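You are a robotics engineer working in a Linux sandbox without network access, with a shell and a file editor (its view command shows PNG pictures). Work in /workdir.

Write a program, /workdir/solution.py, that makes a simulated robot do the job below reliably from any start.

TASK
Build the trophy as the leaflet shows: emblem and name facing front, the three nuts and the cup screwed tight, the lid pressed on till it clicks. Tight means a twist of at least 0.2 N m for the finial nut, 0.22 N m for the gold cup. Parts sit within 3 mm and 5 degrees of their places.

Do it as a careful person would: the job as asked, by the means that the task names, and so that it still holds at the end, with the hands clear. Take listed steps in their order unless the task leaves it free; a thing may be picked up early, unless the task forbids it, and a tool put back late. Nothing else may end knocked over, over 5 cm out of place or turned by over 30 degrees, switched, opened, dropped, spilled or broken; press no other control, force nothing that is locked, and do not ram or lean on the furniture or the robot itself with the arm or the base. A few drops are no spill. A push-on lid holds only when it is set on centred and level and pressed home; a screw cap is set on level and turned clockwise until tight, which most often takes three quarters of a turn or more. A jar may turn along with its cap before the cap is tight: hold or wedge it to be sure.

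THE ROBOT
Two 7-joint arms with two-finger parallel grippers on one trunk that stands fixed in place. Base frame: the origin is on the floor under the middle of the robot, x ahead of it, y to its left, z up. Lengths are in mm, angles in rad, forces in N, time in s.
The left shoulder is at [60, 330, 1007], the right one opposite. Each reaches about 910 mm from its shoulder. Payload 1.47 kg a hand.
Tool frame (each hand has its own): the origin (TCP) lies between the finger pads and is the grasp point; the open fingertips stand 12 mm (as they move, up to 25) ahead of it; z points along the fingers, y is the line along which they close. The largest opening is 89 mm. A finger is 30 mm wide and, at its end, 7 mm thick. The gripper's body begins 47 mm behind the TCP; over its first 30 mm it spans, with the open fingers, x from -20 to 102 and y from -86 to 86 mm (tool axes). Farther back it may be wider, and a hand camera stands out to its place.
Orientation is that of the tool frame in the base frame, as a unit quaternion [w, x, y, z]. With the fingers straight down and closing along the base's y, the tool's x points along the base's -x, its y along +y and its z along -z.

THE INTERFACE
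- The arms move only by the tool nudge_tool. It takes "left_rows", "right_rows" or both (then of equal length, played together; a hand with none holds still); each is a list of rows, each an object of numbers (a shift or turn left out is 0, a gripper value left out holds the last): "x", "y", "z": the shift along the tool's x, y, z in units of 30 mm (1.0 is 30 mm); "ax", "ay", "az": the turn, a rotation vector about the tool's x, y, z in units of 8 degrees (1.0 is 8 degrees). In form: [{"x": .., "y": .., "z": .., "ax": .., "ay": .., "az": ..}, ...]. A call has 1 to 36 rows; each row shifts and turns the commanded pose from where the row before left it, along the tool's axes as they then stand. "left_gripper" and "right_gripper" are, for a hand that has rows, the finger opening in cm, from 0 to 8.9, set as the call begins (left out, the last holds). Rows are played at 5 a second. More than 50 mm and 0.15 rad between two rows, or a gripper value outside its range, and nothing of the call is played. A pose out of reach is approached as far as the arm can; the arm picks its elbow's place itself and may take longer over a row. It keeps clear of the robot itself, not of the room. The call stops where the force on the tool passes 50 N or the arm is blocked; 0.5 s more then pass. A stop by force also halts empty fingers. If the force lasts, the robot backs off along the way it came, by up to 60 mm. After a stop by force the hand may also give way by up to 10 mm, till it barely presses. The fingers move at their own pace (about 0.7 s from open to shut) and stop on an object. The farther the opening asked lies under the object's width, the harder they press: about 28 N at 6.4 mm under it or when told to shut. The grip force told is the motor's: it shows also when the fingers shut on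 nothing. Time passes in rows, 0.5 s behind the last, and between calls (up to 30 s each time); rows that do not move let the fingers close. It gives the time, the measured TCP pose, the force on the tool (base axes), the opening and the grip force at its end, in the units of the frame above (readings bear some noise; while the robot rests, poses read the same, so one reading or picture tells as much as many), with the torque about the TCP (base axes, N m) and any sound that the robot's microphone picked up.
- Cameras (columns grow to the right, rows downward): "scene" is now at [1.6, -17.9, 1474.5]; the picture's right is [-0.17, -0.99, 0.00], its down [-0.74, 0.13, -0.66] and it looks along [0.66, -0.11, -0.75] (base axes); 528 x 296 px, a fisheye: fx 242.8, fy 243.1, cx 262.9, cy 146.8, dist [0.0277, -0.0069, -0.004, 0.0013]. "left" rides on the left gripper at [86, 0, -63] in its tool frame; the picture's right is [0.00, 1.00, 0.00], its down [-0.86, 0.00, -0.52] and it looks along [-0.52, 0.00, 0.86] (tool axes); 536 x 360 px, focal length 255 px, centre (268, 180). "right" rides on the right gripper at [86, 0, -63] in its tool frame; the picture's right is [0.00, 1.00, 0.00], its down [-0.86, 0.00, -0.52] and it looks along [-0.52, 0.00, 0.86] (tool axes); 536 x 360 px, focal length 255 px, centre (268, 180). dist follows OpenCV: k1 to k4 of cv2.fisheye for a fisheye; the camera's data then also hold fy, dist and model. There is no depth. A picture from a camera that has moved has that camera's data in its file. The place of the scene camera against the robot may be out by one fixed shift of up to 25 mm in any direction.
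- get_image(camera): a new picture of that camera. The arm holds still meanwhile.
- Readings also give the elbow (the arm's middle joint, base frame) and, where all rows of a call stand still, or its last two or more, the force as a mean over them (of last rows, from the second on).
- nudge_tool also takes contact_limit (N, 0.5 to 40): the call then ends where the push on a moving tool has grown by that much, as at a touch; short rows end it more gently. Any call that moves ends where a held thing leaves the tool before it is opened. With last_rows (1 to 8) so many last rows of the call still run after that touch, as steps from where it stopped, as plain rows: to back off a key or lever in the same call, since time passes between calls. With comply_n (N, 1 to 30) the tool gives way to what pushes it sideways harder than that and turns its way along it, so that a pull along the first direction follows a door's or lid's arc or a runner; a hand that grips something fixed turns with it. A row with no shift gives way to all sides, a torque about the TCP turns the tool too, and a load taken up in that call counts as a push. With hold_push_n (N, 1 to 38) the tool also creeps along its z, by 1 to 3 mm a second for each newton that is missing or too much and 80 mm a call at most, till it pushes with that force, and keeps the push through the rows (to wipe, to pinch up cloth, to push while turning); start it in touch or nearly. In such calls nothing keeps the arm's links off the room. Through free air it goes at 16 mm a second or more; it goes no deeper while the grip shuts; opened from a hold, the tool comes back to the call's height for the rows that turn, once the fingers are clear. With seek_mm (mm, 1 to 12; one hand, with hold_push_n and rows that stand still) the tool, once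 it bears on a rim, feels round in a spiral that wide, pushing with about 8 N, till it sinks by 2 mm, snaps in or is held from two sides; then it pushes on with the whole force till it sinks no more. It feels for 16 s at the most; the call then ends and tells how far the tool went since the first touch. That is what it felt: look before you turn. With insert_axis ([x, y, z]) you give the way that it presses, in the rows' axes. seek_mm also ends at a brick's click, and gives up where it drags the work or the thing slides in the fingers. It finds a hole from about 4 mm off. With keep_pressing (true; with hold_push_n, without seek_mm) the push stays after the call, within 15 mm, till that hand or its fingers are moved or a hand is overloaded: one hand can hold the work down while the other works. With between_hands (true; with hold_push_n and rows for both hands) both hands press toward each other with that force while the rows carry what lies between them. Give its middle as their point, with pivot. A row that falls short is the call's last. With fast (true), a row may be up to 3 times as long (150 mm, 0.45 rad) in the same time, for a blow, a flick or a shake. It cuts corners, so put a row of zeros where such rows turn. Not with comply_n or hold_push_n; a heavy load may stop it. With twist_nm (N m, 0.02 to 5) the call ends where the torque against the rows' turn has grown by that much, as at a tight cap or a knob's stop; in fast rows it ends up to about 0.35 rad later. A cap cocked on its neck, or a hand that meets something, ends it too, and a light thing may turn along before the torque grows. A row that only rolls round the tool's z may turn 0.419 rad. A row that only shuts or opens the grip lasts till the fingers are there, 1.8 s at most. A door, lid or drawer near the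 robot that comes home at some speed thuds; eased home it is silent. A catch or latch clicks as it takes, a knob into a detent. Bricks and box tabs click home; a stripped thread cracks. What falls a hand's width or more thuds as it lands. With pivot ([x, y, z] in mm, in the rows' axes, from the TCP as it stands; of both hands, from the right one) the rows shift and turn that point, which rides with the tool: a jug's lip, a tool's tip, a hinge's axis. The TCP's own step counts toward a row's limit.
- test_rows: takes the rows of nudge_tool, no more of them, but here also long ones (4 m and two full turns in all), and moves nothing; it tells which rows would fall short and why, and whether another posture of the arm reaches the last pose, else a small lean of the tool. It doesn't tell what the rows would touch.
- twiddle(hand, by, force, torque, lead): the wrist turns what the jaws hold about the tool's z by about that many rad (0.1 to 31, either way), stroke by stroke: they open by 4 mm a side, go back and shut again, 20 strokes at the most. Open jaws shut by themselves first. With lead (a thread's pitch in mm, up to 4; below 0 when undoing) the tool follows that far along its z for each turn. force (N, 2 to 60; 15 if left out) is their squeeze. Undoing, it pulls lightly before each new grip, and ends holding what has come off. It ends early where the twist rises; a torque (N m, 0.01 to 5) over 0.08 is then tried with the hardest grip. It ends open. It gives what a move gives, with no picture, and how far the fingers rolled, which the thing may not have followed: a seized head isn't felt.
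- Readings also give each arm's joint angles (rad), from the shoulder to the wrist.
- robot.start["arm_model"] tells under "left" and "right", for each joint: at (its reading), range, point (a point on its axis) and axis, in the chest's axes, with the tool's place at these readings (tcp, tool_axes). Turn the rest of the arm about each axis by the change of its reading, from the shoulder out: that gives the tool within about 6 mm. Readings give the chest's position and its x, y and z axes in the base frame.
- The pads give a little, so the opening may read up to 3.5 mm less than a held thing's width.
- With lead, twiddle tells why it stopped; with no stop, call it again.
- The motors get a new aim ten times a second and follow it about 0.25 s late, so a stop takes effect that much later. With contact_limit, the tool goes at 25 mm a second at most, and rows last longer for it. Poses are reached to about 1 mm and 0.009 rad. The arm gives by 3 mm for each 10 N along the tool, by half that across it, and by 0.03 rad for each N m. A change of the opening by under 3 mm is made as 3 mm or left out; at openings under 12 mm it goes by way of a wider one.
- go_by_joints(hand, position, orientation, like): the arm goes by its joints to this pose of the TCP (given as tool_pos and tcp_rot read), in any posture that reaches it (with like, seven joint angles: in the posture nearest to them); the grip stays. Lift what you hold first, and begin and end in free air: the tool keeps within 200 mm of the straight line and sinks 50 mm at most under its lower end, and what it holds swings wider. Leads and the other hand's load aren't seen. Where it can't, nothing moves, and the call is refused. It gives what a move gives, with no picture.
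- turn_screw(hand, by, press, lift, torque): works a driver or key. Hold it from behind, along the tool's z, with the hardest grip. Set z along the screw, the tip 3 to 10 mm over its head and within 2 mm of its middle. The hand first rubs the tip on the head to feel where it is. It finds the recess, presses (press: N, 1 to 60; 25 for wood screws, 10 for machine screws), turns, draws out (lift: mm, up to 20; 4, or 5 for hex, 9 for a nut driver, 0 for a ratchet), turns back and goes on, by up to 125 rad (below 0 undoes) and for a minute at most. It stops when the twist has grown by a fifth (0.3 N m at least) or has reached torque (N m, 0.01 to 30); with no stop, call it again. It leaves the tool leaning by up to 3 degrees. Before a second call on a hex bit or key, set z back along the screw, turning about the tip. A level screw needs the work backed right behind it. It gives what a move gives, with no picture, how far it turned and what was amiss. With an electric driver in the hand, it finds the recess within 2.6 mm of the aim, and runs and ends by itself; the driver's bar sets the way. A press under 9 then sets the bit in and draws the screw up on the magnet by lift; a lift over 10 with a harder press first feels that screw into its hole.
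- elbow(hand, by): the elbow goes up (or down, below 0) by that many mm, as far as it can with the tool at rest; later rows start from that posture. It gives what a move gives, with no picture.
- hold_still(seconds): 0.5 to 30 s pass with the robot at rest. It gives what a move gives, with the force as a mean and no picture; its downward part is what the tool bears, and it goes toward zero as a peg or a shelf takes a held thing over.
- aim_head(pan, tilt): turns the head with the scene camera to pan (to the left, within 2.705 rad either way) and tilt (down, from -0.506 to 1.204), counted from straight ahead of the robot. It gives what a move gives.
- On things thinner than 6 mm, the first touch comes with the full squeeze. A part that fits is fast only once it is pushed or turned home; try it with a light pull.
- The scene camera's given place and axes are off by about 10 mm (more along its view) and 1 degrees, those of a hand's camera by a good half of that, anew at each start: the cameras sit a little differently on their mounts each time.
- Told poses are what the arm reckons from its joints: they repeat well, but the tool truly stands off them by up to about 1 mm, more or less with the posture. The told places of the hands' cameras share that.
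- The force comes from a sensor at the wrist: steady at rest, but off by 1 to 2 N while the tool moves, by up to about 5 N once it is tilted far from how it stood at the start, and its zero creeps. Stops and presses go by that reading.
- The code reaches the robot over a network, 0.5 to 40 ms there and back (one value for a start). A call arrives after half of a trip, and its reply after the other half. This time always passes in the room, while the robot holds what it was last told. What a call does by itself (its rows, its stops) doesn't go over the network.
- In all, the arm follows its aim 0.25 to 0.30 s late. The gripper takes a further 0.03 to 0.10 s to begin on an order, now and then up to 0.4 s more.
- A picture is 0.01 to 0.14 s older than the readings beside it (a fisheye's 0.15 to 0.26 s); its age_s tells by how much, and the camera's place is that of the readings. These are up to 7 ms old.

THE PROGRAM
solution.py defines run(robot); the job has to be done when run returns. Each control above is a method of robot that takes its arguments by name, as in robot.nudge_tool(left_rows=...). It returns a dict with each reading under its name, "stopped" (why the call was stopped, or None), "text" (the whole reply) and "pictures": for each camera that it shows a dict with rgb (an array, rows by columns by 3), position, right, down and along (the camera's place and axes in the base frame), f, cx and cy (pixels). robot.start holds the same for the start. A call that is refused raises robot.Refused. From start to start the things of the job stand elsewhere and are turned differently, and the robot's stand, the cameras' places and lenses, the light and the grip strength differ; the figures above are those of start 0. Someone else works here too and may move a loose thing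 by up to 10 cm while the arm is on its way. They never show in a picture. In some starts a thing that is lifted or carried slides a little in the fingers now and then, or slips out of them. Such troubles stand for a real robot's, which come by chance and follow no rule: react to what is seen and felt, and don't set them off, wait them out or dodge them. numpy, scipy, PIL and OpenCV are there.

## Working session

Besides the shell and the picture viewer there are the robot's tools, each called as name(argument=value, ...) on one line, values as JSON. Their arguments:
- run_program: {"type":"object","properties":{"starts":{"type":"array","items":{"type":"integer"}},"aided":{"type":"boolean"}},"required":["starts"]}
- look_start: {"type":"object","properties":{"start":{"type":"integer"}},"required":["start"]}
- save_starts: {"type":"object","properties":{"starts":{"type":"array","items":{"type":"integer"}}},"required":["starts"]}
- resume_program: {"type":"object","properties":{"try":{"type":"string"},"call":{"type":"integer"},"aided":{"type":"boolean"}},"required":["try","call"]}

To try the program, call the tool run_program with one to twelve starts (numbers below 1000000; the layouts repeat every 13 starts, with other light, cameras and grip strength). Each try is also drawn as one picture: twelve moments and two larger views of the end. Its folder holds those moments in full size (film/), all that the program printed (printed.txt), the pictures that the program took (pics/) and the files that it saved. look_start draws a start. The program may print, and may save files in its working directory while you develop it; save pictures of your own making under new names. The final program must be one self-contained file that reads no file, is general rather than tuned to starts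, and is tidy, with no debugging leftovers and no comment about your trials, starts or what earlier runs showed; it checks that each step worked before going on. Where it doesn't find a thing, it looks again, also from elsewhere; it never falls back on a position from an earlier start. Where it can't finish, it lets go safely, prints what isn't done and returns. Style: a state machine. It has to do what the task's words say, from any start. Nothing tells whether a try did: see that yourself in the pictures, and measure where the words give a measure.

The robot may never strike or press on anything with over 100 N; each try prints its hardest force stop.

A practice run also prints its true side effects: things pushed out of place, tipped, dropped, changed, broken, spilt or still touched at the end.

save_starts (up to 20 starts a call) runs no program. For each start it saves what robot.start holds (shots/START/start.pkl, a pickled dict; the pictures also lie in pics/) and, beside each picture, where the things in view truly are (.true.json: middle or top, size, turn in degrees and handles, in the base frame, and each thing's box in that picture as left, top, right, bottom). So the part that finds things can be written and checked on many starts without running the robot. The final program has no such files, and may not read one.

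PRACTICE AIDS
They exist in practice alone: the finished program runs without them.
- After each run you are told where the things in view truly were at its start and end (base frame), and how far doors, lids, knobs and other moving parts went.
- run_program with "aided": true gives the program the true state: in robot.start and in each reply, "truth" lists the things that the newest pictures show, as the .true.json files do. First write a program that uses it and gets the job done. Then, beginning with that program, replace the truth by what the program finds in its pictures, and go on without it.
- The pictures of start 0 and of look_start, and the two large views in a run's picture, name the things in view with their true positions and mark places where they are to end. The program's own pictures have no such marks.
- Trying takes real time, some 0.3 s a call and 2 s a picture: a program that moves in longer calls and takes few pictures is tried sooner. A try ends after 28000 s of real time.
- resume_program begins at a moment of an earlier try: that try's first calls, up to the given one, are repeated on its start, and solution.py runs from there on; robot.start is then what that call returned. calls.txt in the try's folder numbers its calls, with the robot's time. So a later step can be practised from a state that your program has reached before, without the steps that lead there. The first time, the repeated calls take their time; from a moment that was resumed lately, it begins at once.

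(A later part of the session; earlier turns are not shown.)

```bash
cd /workdir && ls src my runs | head -100 && wc -l src/* && cat my/build.sh && cat src/a_geom.py src/b_parts.py
```

```text
my:
build.sh
cal0.pkl
calib0.py
cals.pkl
dev.py
dims.pkl
dims.py
dims2.py
dims3.py
dims4.py
fing.py
fing2.py
geo.py
half.py
lib.py
lib0.py
meas.py
pv.py
scenes.png
seg.py
show.py
src_v1
stock0.pkl
stock1.pkl
stock11.pkl
stock2.pkl
stock3.pkl
stock4.pkl
stock5.pkl
stock6.pkl
stock8.pkl
stock9.pkl
t1.py
t2.py
t3.py
t4.py
t5.py
t6.py
t7.py
t8.py
t9.py
v.png
v2.png
vs.py
vt.py
x1.py
x2.py
x3.py
x4.py
x5.py
x6.py
x7.py
x8.py
x9.py

runs:
002_start1
003_start0
004_start0
005_start0
006_start0
007_start0
008_start0
009_start0
010_start0
010_start1
010_start11
010_start2
010_start3
010_start4
010_start5
010_start6
010_start8
010_start9
011_start0
012_start0
013_start0
014_start0
015_start0
016_start0
017_start0
018_start0
019_start0
020_start0
021_start0
022_start0
023_start14
023_start17
023_start18
023_start20
023_start23
023_start25

src:
a_geom.py
b_parts.py
c_vision.py
d_arm.py
e_plan.py
   92 src/a_geom.py
   87 src/b_parts.py
  372 src/c_vision.py
  187 src/d_arm.py
  286 src/e_plan.py
  418 src/f_job.py
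 1442 total
#!/bin/sh
cd /workdir; cat src/a_geom.py src/b_parts.py src/c_vision.py src/d_arm.py src/e_plan.py src/f_job.py "$@" > solution.py; python3 -c "import ast;ast.parse(open('/workdir/solution.py').read())"
import functools
import itertools
import math

import cv2
import numpy as np
from scipy import ndimage
from scipy.optimize import least_squares
from scipy.spatial import ConvexHull, cKDTree
from scipy.spatial.transform import Rotation

X, Y, Z = np.eye(3)


# ---------------------------------------------------------------- geometry

def turn(axis, degrees):
    return Rotation.from_rotvec(np.radians(degrees) * np.asarray(axis, float)).as_matrix()


def rotvec(R):
    return Rotation.from_matrix(R).as_rotvec()


def wrap(degrees, period=360):
    return (degrees + period / 2) % period - period / 2


def bearing(v):
    return math.degrees(math.atan2(v[1], v[0]))


def flat(v):
    return math.hypot(v[0], v[1])


class Pose:
    """A rigid frame: origin p (mm) and axes R. Calling it maps local points outward."""

    def __init__(self, p=(0, 0, 0), R=np.eye(3)):
        self.p, self.R = np.array(p, float), np.array(R, float)

    def __call__(self, points):
        return np.asarray(points, float) @ self.R.T + self.p

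    def __matmul__(self, other):
        return Pose(self(other.p), self.R @ other.R)

    @property
    def inverse(self):
        return Pose(-self.p @ self.R, self.R.T)

    @property
    def yaw(self):
        return bearing(self.R[:, 0])

    @property
    def lean(self):
        return math.degrees(math.acos(np.clip(self.R[2, 2], -1, 1)))

    def shifted(self, by):
        return Pose(self.p + by, self.R)

    def twisted(self, shift, spin, about):
        """Moved by a shift and a rotation vector about a point."""
        Q = Rotation.from_rotvec(spin).as_matrix()
        return Pose(about + Q @ (self.p - about) + shift, Q @ self.R)


def upright(p, yaw=0):
    return Pose(p, turn(Z, yaw))


def lathe(*profile, at=(0, 0, 0), sides=40):
    """Points of a solid of revolution, from (radius, height) pairs."""
    a = np.linspace(0, 2 * np.pi, sides, endpoint=False)
    return np.vstack([np.c_[r * np.cos(a), r * np.sin(a), np.full(sides, float(z))] for r, z in profile]) + at


def box(xs, ys, zs):
    return np.array(list(itertools.product(xs, ys, zs)), float)


def skin(points, spacing=4):
    """Points spread over the surface of the points' convex hull."""
    spread = [points]
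    for corners in points[ConvexHull(points).simplices]:
        n = math.ceil(np.linalg.norm(corners - np.roll(corners, 1, 0), axis=1).max() / spacing)
        i, j = np.triu_indices(n + 1)
        spread.append(np.c_[i, j - i, n - j] @ corners / n)
    spread = np.vstack(spread)
    return spread[np.unique(np.round(spread / spacing), axis=0, return_index=True)[1]]


# ---------------------------------------------------------------- the parts

class Shape:
    """A kind of thing: convex solids and flat holes, each with its tint.

    Its origin is the middle of its underside; x points to the rear of the trophy.
    The first `marks` solids make the blob of colour by which it is found.
    `period` is the turn (degrees) after which it looks the same, 0 if it is round.
    `part` is the trophy's part within it, where it is not that part itself.
    """

    def __init__(self, name, solids, holes=(), period=0, marks=None, part=None):
        self.name, self.solids, self.holes, self.period = name, list(solids), list(holes), period
        self.part = part or Thing(self, Pose())
        self.marks = [points for _, points in self.solids[:marks]]
        self.tint = self.solids[0][0]
        self.points = np.vstack([points for _, points in self.solids])
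        self.height = self.points[:, 2].max()
        self.radius = np.hypot(*self.points[:, :2].T).max()

    def skin(self):
        return np.vstack([skin(points) for _, points in self.solids])


class Thing:
    """A shape at a place."""

    def __init__(self, shape, pose):
        self.shape, self.pose = shape, pose

    @property
    def middle(self):
        return self.pose(Z * self.shape.height / 2)

    @property
    def skin(self):
        return self.pose(self.shape.skin)

    @property
    def solids(self):
        return [self.pose(points) for _, points in self.shape.solids]

    @property
    def part(self):
        return Thing(self.shape.part.shape, self.pose @ self.shape.part.pose)


def tube(name, tint, *profile):
    height = profile[-1][1]
    return Shape(name, [(tint, lathe(*profile))], [('dark', lathe((4.7, height))), ('dark', lathe((4.7, 0)))])


SLAB_TOP, ROD_TOP, SLOT_X = 29, 141, -74.3
RODS = [turn(Z, a) @ (58 * X) for a in (0, -120, 120)]  # rear, right, left

BASE = Shape('base', [('gold', box((-16.5, 16.5), (-16.5, 16.5), (SLAB_TOP, 36.5))),
                      ('gold', box((SLOT_X - 7.8, SLOT_X + 7.8), (-45.7, 45.7), (SLAB_TOP, 36.5))),
                      ('dark', box((-88, 82), (-80.6, 80.6), (3, SLAB_TOP)))]
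             + [(None, lathe((4, SLAB_TOP), (4, ROD_TOP), at=rod, sides=12)) for rod in RODS], period=360, marks=1)
DECK = Shape('deck', [('gold', lathe((17.4, 9.5), (17.4, 24.5))), ('dark', lathe((79.6, 0), (79.6, 9.5), sides=72)),
                      (None, lathe((4, 24.5), (4, 68), sides=12))],
             [('dark', lathe((5.3, 9.5), at=rod)) for rod in RODS], period=120, marks=1)
RING = tube('ring', 'gold', (17.9, 0), (17.9, 11.7))
BLUE_COLUMN = tube('blue column', 'blue', (13.5, 0), (13.5, 69.8))
GREEN_COLUMN = tube('green column', 'green', (13.5, 0), (13.5, 69.8))
STEM = tube('stem', 'blue', (15.4, 0), (15.4, 5), (11.6, 25.8))
COLLAR = tube('collar', 'green', (15.2, 0), (15.2, 9.7))
NUT = Shape('nut', [('gold', lathe((13.1, 0), (13.1, 12.2), (2, 26)))])
LID = Shape('lid', [('gold', lathe((30.2, 4.8), (30.2, 8), (10, 18))), ('gold', lathe((7.3, 18), (7.3, 32), (4, 37))),
                    ('gold', lathe((26, 0), (26, 4.8)))])
HANDLE = (25, 25), (40, 31), (52, 47), (52, 54), (47, 62.5), (30, 60)
CUP = Shape('cup', [('gold', lathe((14, 15), (26, 32), (29, 44), (30.5, 66))), ('gold', lathe((16, 0), (11, 15)))]
            + [('gold', np.array([(x, s * r, z) for x in (-2.5, 2.5) for r, z in HANDLE])) for s in (1, -1)], period=180)
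MEDALLION = Shape('medallion', [('gold', lathe((21, -4.5), (21, 4.5))[:, [2, 0, 1]] + 35.7 * Z),
                                ('gold', box((-11, 11), (-11, 11), (0, 15)))], period=180)
PLATE = Shape('name plate', [('gold', box((-2, 2), (-40, 40), (0, 34)))], period=180)
HOLDER = Shape('plate holder', [('gold', box((-19, 19), (-51, 51), (0, 6))), ('gold', box((-7, 7), (-45, 45), (6, 15)))],
               period=180)
FULL_HOLDER = Shape('name plate in its holder', HOLDER.solids + [('gold', PLATE.points + 6 * Z)], period=180,
                    part=Thing(PLATE, Pose(6 * Z)))

KIT = {BASE: 1, FULL_HOLDER: 1, MEDALLION: 1, RING: 6, GREEN_COLUMN: 1, BLUE_COLUMN: 2, DECK: 1, NUT: 3,
       STEM: 1, COLLAR: 1, CUP: 1, LID: 1}
LANDMARKS = RING, GREEN_COLUMN, BLUE_COLUMN, NUT, STEM, COLLAR, LID
```

```bash
cd /workdir && cat src/c_vision.py
```

```text
# ---------------------------------------------------------------- vision

def fingertip(opening):
    """How far the fingertips stand ahead of the TCP: they swing on a parallel linkage."""
    return math.sqrt(55 ** 2 - (opening / 2 - 9) ** 2) - 30


class Mount:
    """The correction to a hand camera's told place, in the camera's own axes."""

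    def __init__(self):
        self.pose, self.known = Pose(), False


class View:
    """A hand camera's picture, with the channels in which the parts' edges show."""

    def __init__(self, picture, mount, tool, opening):
        u, _, vt = np.linalg.svd(np.c_[picture['right'], picture['down'], picture['along']])
        self.told, self.mount = Pose(picture['position'], u @ vt), mount
        self.f, self.centre = picture['f'], np.array([picture['cx'], picture['cy']]) - 0.5
        self.tool, self.opening = tool, opening

        rgb = picture['rgb'].astype(np.float32)
        high, low = rgb.max(2), rgb.min(2)
        table = (high - low < 0.25 * high) & (high < 250) & (high > 0.6 * np.percentile(high, 80))
        white = np.median(rgb[table], 0) if table.sum() > 500 else np.full(3, 200, np.float32)
        rgb = cv2.GaussianBlur(rgb * (200 / white), (0, 0), 0.6)
        r, g, b = rgb.transpose(2, 0, 1)
        light = rgb.max(2)
        yellow = (r + g) / 2 - b
        warmth = yellow / (light + 20)
        green = g - b > 1.08 * (r - b)
        self.masks = {'gold': (warmth > 0.2) & ~green, 'green': (warmth > 0.2) & green,
                      'blue': warmth < -0.14, 'dark': (light < 155) & (abs(warmth) < 0.2)}
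        chroma = yellow / np.sqrt(200 * (light + 20))
        self.channels = {'gold': chroma, 'green': chroma, 'blue': -chroma, 'dark': -light / 200}
        self.size = light.shape

    @property
    def camera(self):
        return self.told @ self.mount.pose

    def project(self, points):
        local = self.camera.inverse(points)
        return self.centre + self.f * local[..., :2] / np.maximum(local[..., 2:], 5)

    def on_level(self, pixel, z):
        """Where a pixel's ray meets the height z."""
        camera = self.camera
        ray = camera.R @ np.append((np.asarray(pixel) - self.centre) / self.f, 1)
        return camera.p + ray * (z - camera.p[2]) / min(ray[2], -0.05)

    def draw(self, solids):
        """The pixels that these convex point sets cover."""
        image = np.zeros(self.size, np.uint8)
        for points in solids:
            hull = cv2.convexHull(np.round(self.project(points) * 16).astype(np.int32))
            cv2.fillConvexPoly(image, hull, 1, shift=4)
        return image > 0

    def fingers(self):
        """The pixels that the fingers may cover."""
        m, half, tip = (1 if self.mount.known else 8), self.opening / 2, fingertip(self.opening)
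        return self.draw(self.tool(np.vstack([box((-16 - m, 16 + m), (s * (half - m), s * (half + 8 + m)), [tip + m]),
                                              box((-16 - m, 16 + m), (s * (half - m), s * (half + 20 + m)), [-45])]))
                         for s in (1, -1))

    def hidden(self, covers=(), margin=1):
        """The pixels that the fingers or these solids may cover."""
        return cv2.dilate((self.fingers() | self.draw(covers)).view(np.uint8), np.ones((2 * margin + 1,) * 2)) > 0

    def fingertips(self):
        """The two fingers' ends as a thing, to be held against the picture."""
        half = self.opening / 2
        solids = [(tint, box((-x, x), (s * (half + y0), s * (half + y1)), zs)) for s in (1, -1)
                  for tint, x, y0, y1, zs in (('dark', 14, 0, 2, (1.1, 30)), ('dark', 16.1, 2, 7, (1.8, 30)),
                                              (None, 16, 2, 13, (15, 60)), (None, 16, -1, 13, (27, 60)))]
        return Thing(Shape('fingertips', solids), self.tool @ Pose(fingertip(self.opening) * Z, turn(X, 180)))

    def sample(self, image, pixels):
        return ndimage.map_coordinates(image, [pixels[..., 1], pixels[..., 0]], order=1, mode='nearest')

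    def contains(self, pixels, margin=3):
        return ((pixels > margin) & (pixels < np.array(self.size[::-1]) - 1 - margin)).all(-1)


class Edges:
    """A thing's outline in one view, each point matched to the nearest edge of its colour."""

    SHRINK = {'gold': 0.8, 'green': 0.8, 'blue': 1.2, 'dark': 0}  # px by which blur draws an edge inward

    def __init__(self, view, thing, hidden, span):
        shape = thing.shape
        pieces = shape.solids + shape.holes
        hulls = [self.hull(view, thing.pose(points)) for _, points in pieces]
        eye = thing.pose.inverse(view.camera.p)
        found = []
        for i, (tint, points) in enumerate(pieces):
            is_hole = i >= len(shape.solids)
            if tint is None or (is_hole and (eye[2] - points[0, 2]) * (points[0, 2] - 0.1) < 0):
                continue
            local, normals = self.along(points, *hulls[i])
            pixels = view.project(thing.pose(local))
            seen = view.contains(pixels) & (view.sample(hidden, pixels) < 0.1)
            for j, (other, solid) in enumerate(shape.solids):
                covers = solid[:, 2].max() > points[:, 2].max() + 1 or (other == tint and not is_hole)
                if j != i and covers:
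                    seen &= ~self.inside(hulls[j][1], pixels, 1.5 if other != tint else 0.5)
            shrunk = pixels[seen] - normals[seen] * (0.6 if is_hole else self.SHRINK[tint])
            offsets, strength = self.search(view, view.channels[tint], shrunk, normals[seen],
                                            min(span, 4) if is_hole else span)
            found.append((local[seen], normals[seen], pixels[seen] + offsets[:, None] * normals[seen],
                          offsets, strength, np.full(seen.sum(), is_hole)))
        self.local, self.normals, self.pixels, self.offsets, self.strength, self.of_hole = map(np.concatenate, zip(*found))
        self.weights = np.clip((self.strength - 0.015) / 0.03, 0, 1)

    @staticmethod
    def hull(view, points):
        pixels = view.project(points)
        order = cv2.convexHull(pixels.astype(np.float32), returnPoints=False, clockwise=False)[:, 0]
        return order, pixels[order]

    @staticmethod
    def along(points, order, corners):
        """Evenly spaced points on a hull, with their outward normals in the picture."""
        sides = np.roll(corners, -1, 0) - corners
        lengths = np.linalg.norm(sides, axis=1) + 1e-9
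        ends = np.cumsum(lengths)
        at = np.linspace(0, ends[-1], int(np.clip(ends[-1] / 2, 12, 160)), endpoint=False)
        k = np.searchsorted(ends, at, side='right')
        share = (1 - (ends[k] - at) / lengths[k])[:, None]
        local = points[order[k]] * (1 - share) + points[np.roll(order, -1)[k]] * share
        return local, sides[k][:, ::-1] * (1, -1) / lengths[k, None]

    @staticmethod
    def inside(corners, pixels, margin):
        sides = np.roll(corners, -1, 0) - corners
        normals = sides[:, ::-1] * (1, -1) / (np.linalg.norm(sides, axis=1)[:, None] + 1e-9)
        return (pixels @ normals.T - (corners * normals).sum(1)).max(1) < margin

    @staticmethod
    def search(view, channel, pixels, normals, span):
        """The steepest fall of the channel along each normal, to a fraction of a pixel."""
        steps = np.arange(-span - 1.5, span + 1.6, 0.5)
        profile = view.sample(channel, pixels[:, None] + normals[:, None] * steps[:, None])
        fall = ndimage.gaussian_filter1d((profile[:, :-2] - profile[:, 2:]), 1, axis=1)
        a, b, c, steps = fall[:, :-2], fall[:, 1:-1], fall[:, 2:], steps[2:-2]
        peaks = b * ((b >= a) & (b >= c))
        best = np.arange(len(pixels)), (peaks / (1 + (steps / (1.5 * span)) ** 2)).argmax(1)
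        fraction = np.clip((a - c)[best] / np.minimum((a - 2 * b + c)[best], -1e-6), -1, 1)
        return steps[best[1]] + 0.25 * fraction, peaks[best]

    def response(self):
        """How much edge lies near the outline."""
        return (np.minimum(self.strength, 0.12) * np.where(self.of_hole, 3, 1)).sum()

    def agreement(self):
        """The share of the visible outline that lies on an edge, and how many points are visible."""
        outer = ~self.of_hole
        return ((abs(self.offsets) < 1.3) & (self.weights > 0.3) & outer).sum() / max(outer.sum(), 1), outer.sum()


def freedom(x=0, y=0, z=0, rx=0, ry=0, rz=0, axes=np.eye(3)):
    """The motions that a fit may give a thing, each scaled by its likely size (mm, degrees)."""
    sizes = np.array([x, y, z, *np.radians([rx, ry, rz])])
    return (np.kron(np.eye(2), axes) * sizes)[:, sizes > 0]


def jacobian(view, points, normals, about):
    """Misfit of outline points across their edges, and its change with a twist about a point."""
    camera = view.camera
    q = camera.inverse(points)
    slope = np.c_[normals, -(normals * q[:, :2]).sum(1) / q[:, 2]] * (view.f / q[:, 2:]) @ camera.R.T
    return np.c_[slope, np.cross(points - about, slope)]


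def fit(views, things, freedoms, spans=(6, 3, 2, 2), covers=(), mount=None):
    """Moves the things (and a camera's mount, if given) till their outlines lie on the views' edges.

    Returns, for each thing, the share of its outline that matches and the number of points seen.
    """
    hidden = [view.hidden(covers).astype(np.float32) for view in views]
    starts = np.cumsum([0] + [f.shape[1] for f in freedoms])
    count = starts[-1] + (6 if mount else 0)
    mount_sizes = np.array([4, 4, 4, 0.012, 0.012, 0.012])
    moved = np.zeros(count)
    for span in (*spans, None):
        matches = [(view, i, thing, Edges(view, thing, mask, span or 2)) for view, mask in zip(views, hidden)
                   for i, thing in enumerate(things) if view.contains(view.project(thing.middle), -60)]
        if span is None:
            break
        if mount:
            matches += [(view, None, tips, Edges(view, tips, 0 * hidden[0], 1.5 * span))
                        for view, tips in ((view, view.fingertips()) for view in views)]
        for _ in range(3):
            H, g = np.eye(count), moved.copy()
            for view, i, thing, edges in matches:
                points = thing.pose(edges.local)
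                misfit = ((view.project(points) - edges.pixels) * edges.normals).sum(1)
                J = np.zeros((len(misfit), count))
                if i is not None:
                    J[:, starts[i]:starts[i + 1]] = jacobian(view, points, edges.normals, thing.middle) @ freedoms[i]
                if mount:
                    J[:, -6:] = (-jacobian(view, points, edges.normals, view.camera.p)
                                 @ np.kron(np.eye(2), view.camera.R) * mount_sizes)
                w = edges.weights / (1 + (misfit / (0.3 * span)) ** 2)
                H += J.T @ (J * w[:, None])
                g += J.T @ (w * misfit)
            step = -np.linalg.solve(H, g)
            moved += step
            for i, thing in enumerate(things):
                twist = freedoms[i] @ step[starts[i]:starts[i + 1]]
                thing.pose = thing.pose.twisted(twist[:3], twist[3:], thing.middle)
            if mount:
                twist = step[-6:] * mount_sizes
                mount.pose = mount.pose @ Pose().twisted(twist[:3], twist[3:], np.zeros(3))
    tally = np.zeros((len(things), 2))
    for _, i, _, edges in matches:
        share, seen = edges.agreement()
        tally[i] += share * seen, seen
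    return [(float(good / max(seen, 1)), int(seen)) for good, seen in tally]


def on_table(shape):
    return freedom(x=5, y=5, rz=8 if shape.period else 0)


class Blob:
    """A patch of one tint in a view, to which shapes can be held."""

    def __init__(self, view, pixels, blind):
        self.view, self.pixels, self.blind = view, pixels, blind
        self.area, self.centre = self.measure(pixels)

    @staticmethod
    def measure(pixels):
        m = cv2.moments(pixels.view(np.uint8), True)
        return m['m00'], np.array([m['m10'], m['m01']]) / max(m['m00'], 1)

    def overlap(self, thing):
        """Shared area over joint area, the ratio of the areas, and the centre of the thing's patch."""
        patch = self.view.draw(map(thing.pose, thing.shape.marks)) & ~self.blind
        area, centre = self.measure(patch)
        shared = np.count_nonzero(patch & self.pixels)
        return shared / (area + self.area - shared), area / self.area, centre

    def match(self, shape, table):
        """The shape, standing where it covers this blob best, and how well; None if it doesn't suit."""
        view, level = self.view, table + np.vstack(shape.marks)[:, 2].mean()
        whole = len(shape.marks) == len(shape.solids)
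        foot = view.on_level(self.centre, level) * (1, 1, 0) + table * Z
        best, thing = 0.5 if whole else 0.3, None
        for yaw in range(-90, 90, 15) if shape.period and whole else [0]:
            trial = Thing(shape, upright(foot, yaw))
            _, ratio, centre = self.overlap(trial)
            if not 0.3 < ratio < 3.3:
                break
            trial.pose.p += view.on_level(self.centre, level) - view.on_level(centre, level)
            overlap = self.overlap(trial)[0]
            if overlap > best:
                best, thing = overlap, trial
        if thing is None or coverage(view, thing, self.blind) < 0.55:
            return None
        if not whole:
            hidden = self.blind.astype(np.float32)
            fit([view], [thing], [freedom(x=5, y=5)], spans=(8, 4) if shape is DECK else (3,))
            trials = [Thing(shape, upright(thing.pose.p, yaw - shape.period / 2)) for yaw in range(0, shape.period, 5)]
            thing = max(trials, key=lambda t: Edges(view, t, hidden, 3).response())
        (share, seen), = fit([view], [thing], [on_table(shape)], spans=(7, 4, 2))
        score = (share + (self.overlap(thing)[0] if whole else coverage(view, thing, self.blind))) / 2
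        return (score + (not whole), thing) if seen >= 20 and score > 0.7 else None


def coverage(view, thing, blind):
    """The share of the thing's visible pixels that have one of its tints."""
    tinted = np.any([view.masks[tint] for tint, _ in thing.shape.solids if tint], 0)
    patch = view.draw(thing.pose(points) for tint, points in thing.shape.solids if tint) & ~blind
    return np.count_nonzero(tinted & patch) / max(np.count_nonzero(patch), 1)


def detect(view, shapes, table, covers=()):
    """What stands on the table in this view, as (score, thing), the best reading of each blob."""
    blind, found = view.hidden(covers, 3 if covers else 0), []
    for tint in {shape.tint for shape in shapes}:
        mask = cv2.morphologyEx((view.masks[tint] & ~blind).view(np.uint8), cv2.MORPH_CLOSE, np.ones((3, 3)))
        for contour in cv2.findContours(mask, cv2.RETR_EXTERNAL, cv2.CHAIN_APPROX_SIMPLE)[0]:
            if cv2.contourArea(contour) < 90:
                continue
            blob = Blob(view, (cv2.drawContours(np.zeros_like(mask), [contour], -1, 1, -1) > 0) & ~blind, blind)
            readings = filter(None, (blob.match(shape, table) for shape in shapes if shape.tint == tint))
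            found += sorted(readings, key=lambda reading: -reading[0])[:1]
    return found


def gather(views, shapes, table, covers=()):
    """The things that the views show: (thing, {view: where that view alone puts it}), the surest first."""
    groups = []
    sightings = [(score, thing, view) for view in views for score, thing in detect(view, shapes, table, covers)]
    for _, thing, view in sorted(sightings, key=lambda sighting: -sighting[0]):
        for first, places in groups:
            if first.shape is thing.shape and view not in places and flat(first.middle - thing.middle) < 24:
                places[view] = thing.middle
                break
        else:
            groups.append((thing, {view: thing.middle}))
    return groups


def calibrate(views, table):
    """Sets a hand camera's mount so that its views agree. Returns the table's height, None if they don't."""
    mount = views[0].mount
    groups = [group for group in gather(views, KIT, table) if len(group[1]) > 1 and group[0].shape in LANDMARKS]
    if len(groups) < 3:
        return None
    sights = [(view, i, view.project(p)) for i, (_, places) in enumerate(groups) for view, p in places.items()]
    middles = np.array([thing.middle for thing, _ in groups])

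    def misfit(x):
        mount.pose = Pose().twisted(x[:3], x[3:6] / 300, np.zeros(3))
        points = middles + np.c_[x[6:].reshape(-1, 2), np.zeros(len(middles))]
        return np.concatenate([view.project(points[i]) - pixel for view, i, pixel in sights] + [x / 8])

    x = least_squares(misfit, np.zeros(6 + 2 * len(groups)), loss='soft_l1').x
    misfit(x)
    things = [Thing(thing.shape, thing.pose.shifted((*shift, 0))) for (thing, _), shift in zip(groups, x[6:].reshape(-1, 2))]
    scores = fit(views, things, [freedom(x=5, y=5, z=3)] * len(things), spans=(5, 4, 3, 2), mount=mount)
    things = [thing for thing, (share, _) in zip(things, scores) if share > 0.65]
    if len(things) < 3:
        return None
    mount.known = True
    level = np.median([thing.pose.p[2] for thing in things])
    table = level if abs(level - table) > 4 else table
    for thing in things:
        thing.pose.p[2] = table
    fit(views, things, [freedom(x=5, y=5)] * len(things), spans=(2, 2), mount=mount)
    return table


def survey(views, shapes, table, covers=()):
    """The things on which two or more views agree, the best first; none of them overlap."""
    rated = []
    for thing, places in gather(views, shapes, table, covers):
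        fit(list(places), [thing], [on_table(thing.shape)], spans=(3, 2), covers=covers)
        (share, _), = fit(views, [thing], [on_table(thing.shape)], spans=(2,), covers=covers)
        if share > 0.4 and len(places) > 1:
            rated.append((share + 0.05 * min(len(places), 4) + (thing.shape in (BASE, DECK)), thing))
    things = []
    for _, thing in sorted(rated, key=lambda pair: -pair[0]):
        if all(flat(thing.middle - other.middle) > (70 if other.shape in (BASE, DECK) else 20) for other in things):
            thing.pose = upright(thing.pose.p, wrap(thing.pose.yaw, thing.shape.period or 1))
            things.append(thing)
    return things


def shows(view, thing, covers=()):
    """Says whether the view shows the thing at its place, and sets that place right if so."""
    trial = Thing(thing.shape, thing.pose)
    (share, seen), = fit([view], [trial], [on_table(thing.shape)], covers=covers)
    there = seen > 15 and share + coverage(view, trial, view.hidden(covers)) > 1.2
    if there:
        thing.pose = trial.pose
    return there


def strays(view, zone, known):
    """Says whether the view shows something coloured in a zone of the table, other than the known solids."""
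    tinted = np.any([view.masks[tint] for tint in ('gold', 'green', 'blue')], 0)
    odd = tinted & view.draw([zone]) & ~view.hidden(known, 6)
    return np.count_nonzero(cv2.erode(odd.view(np.uint8), np.ones((4, 4)))) > 40
```

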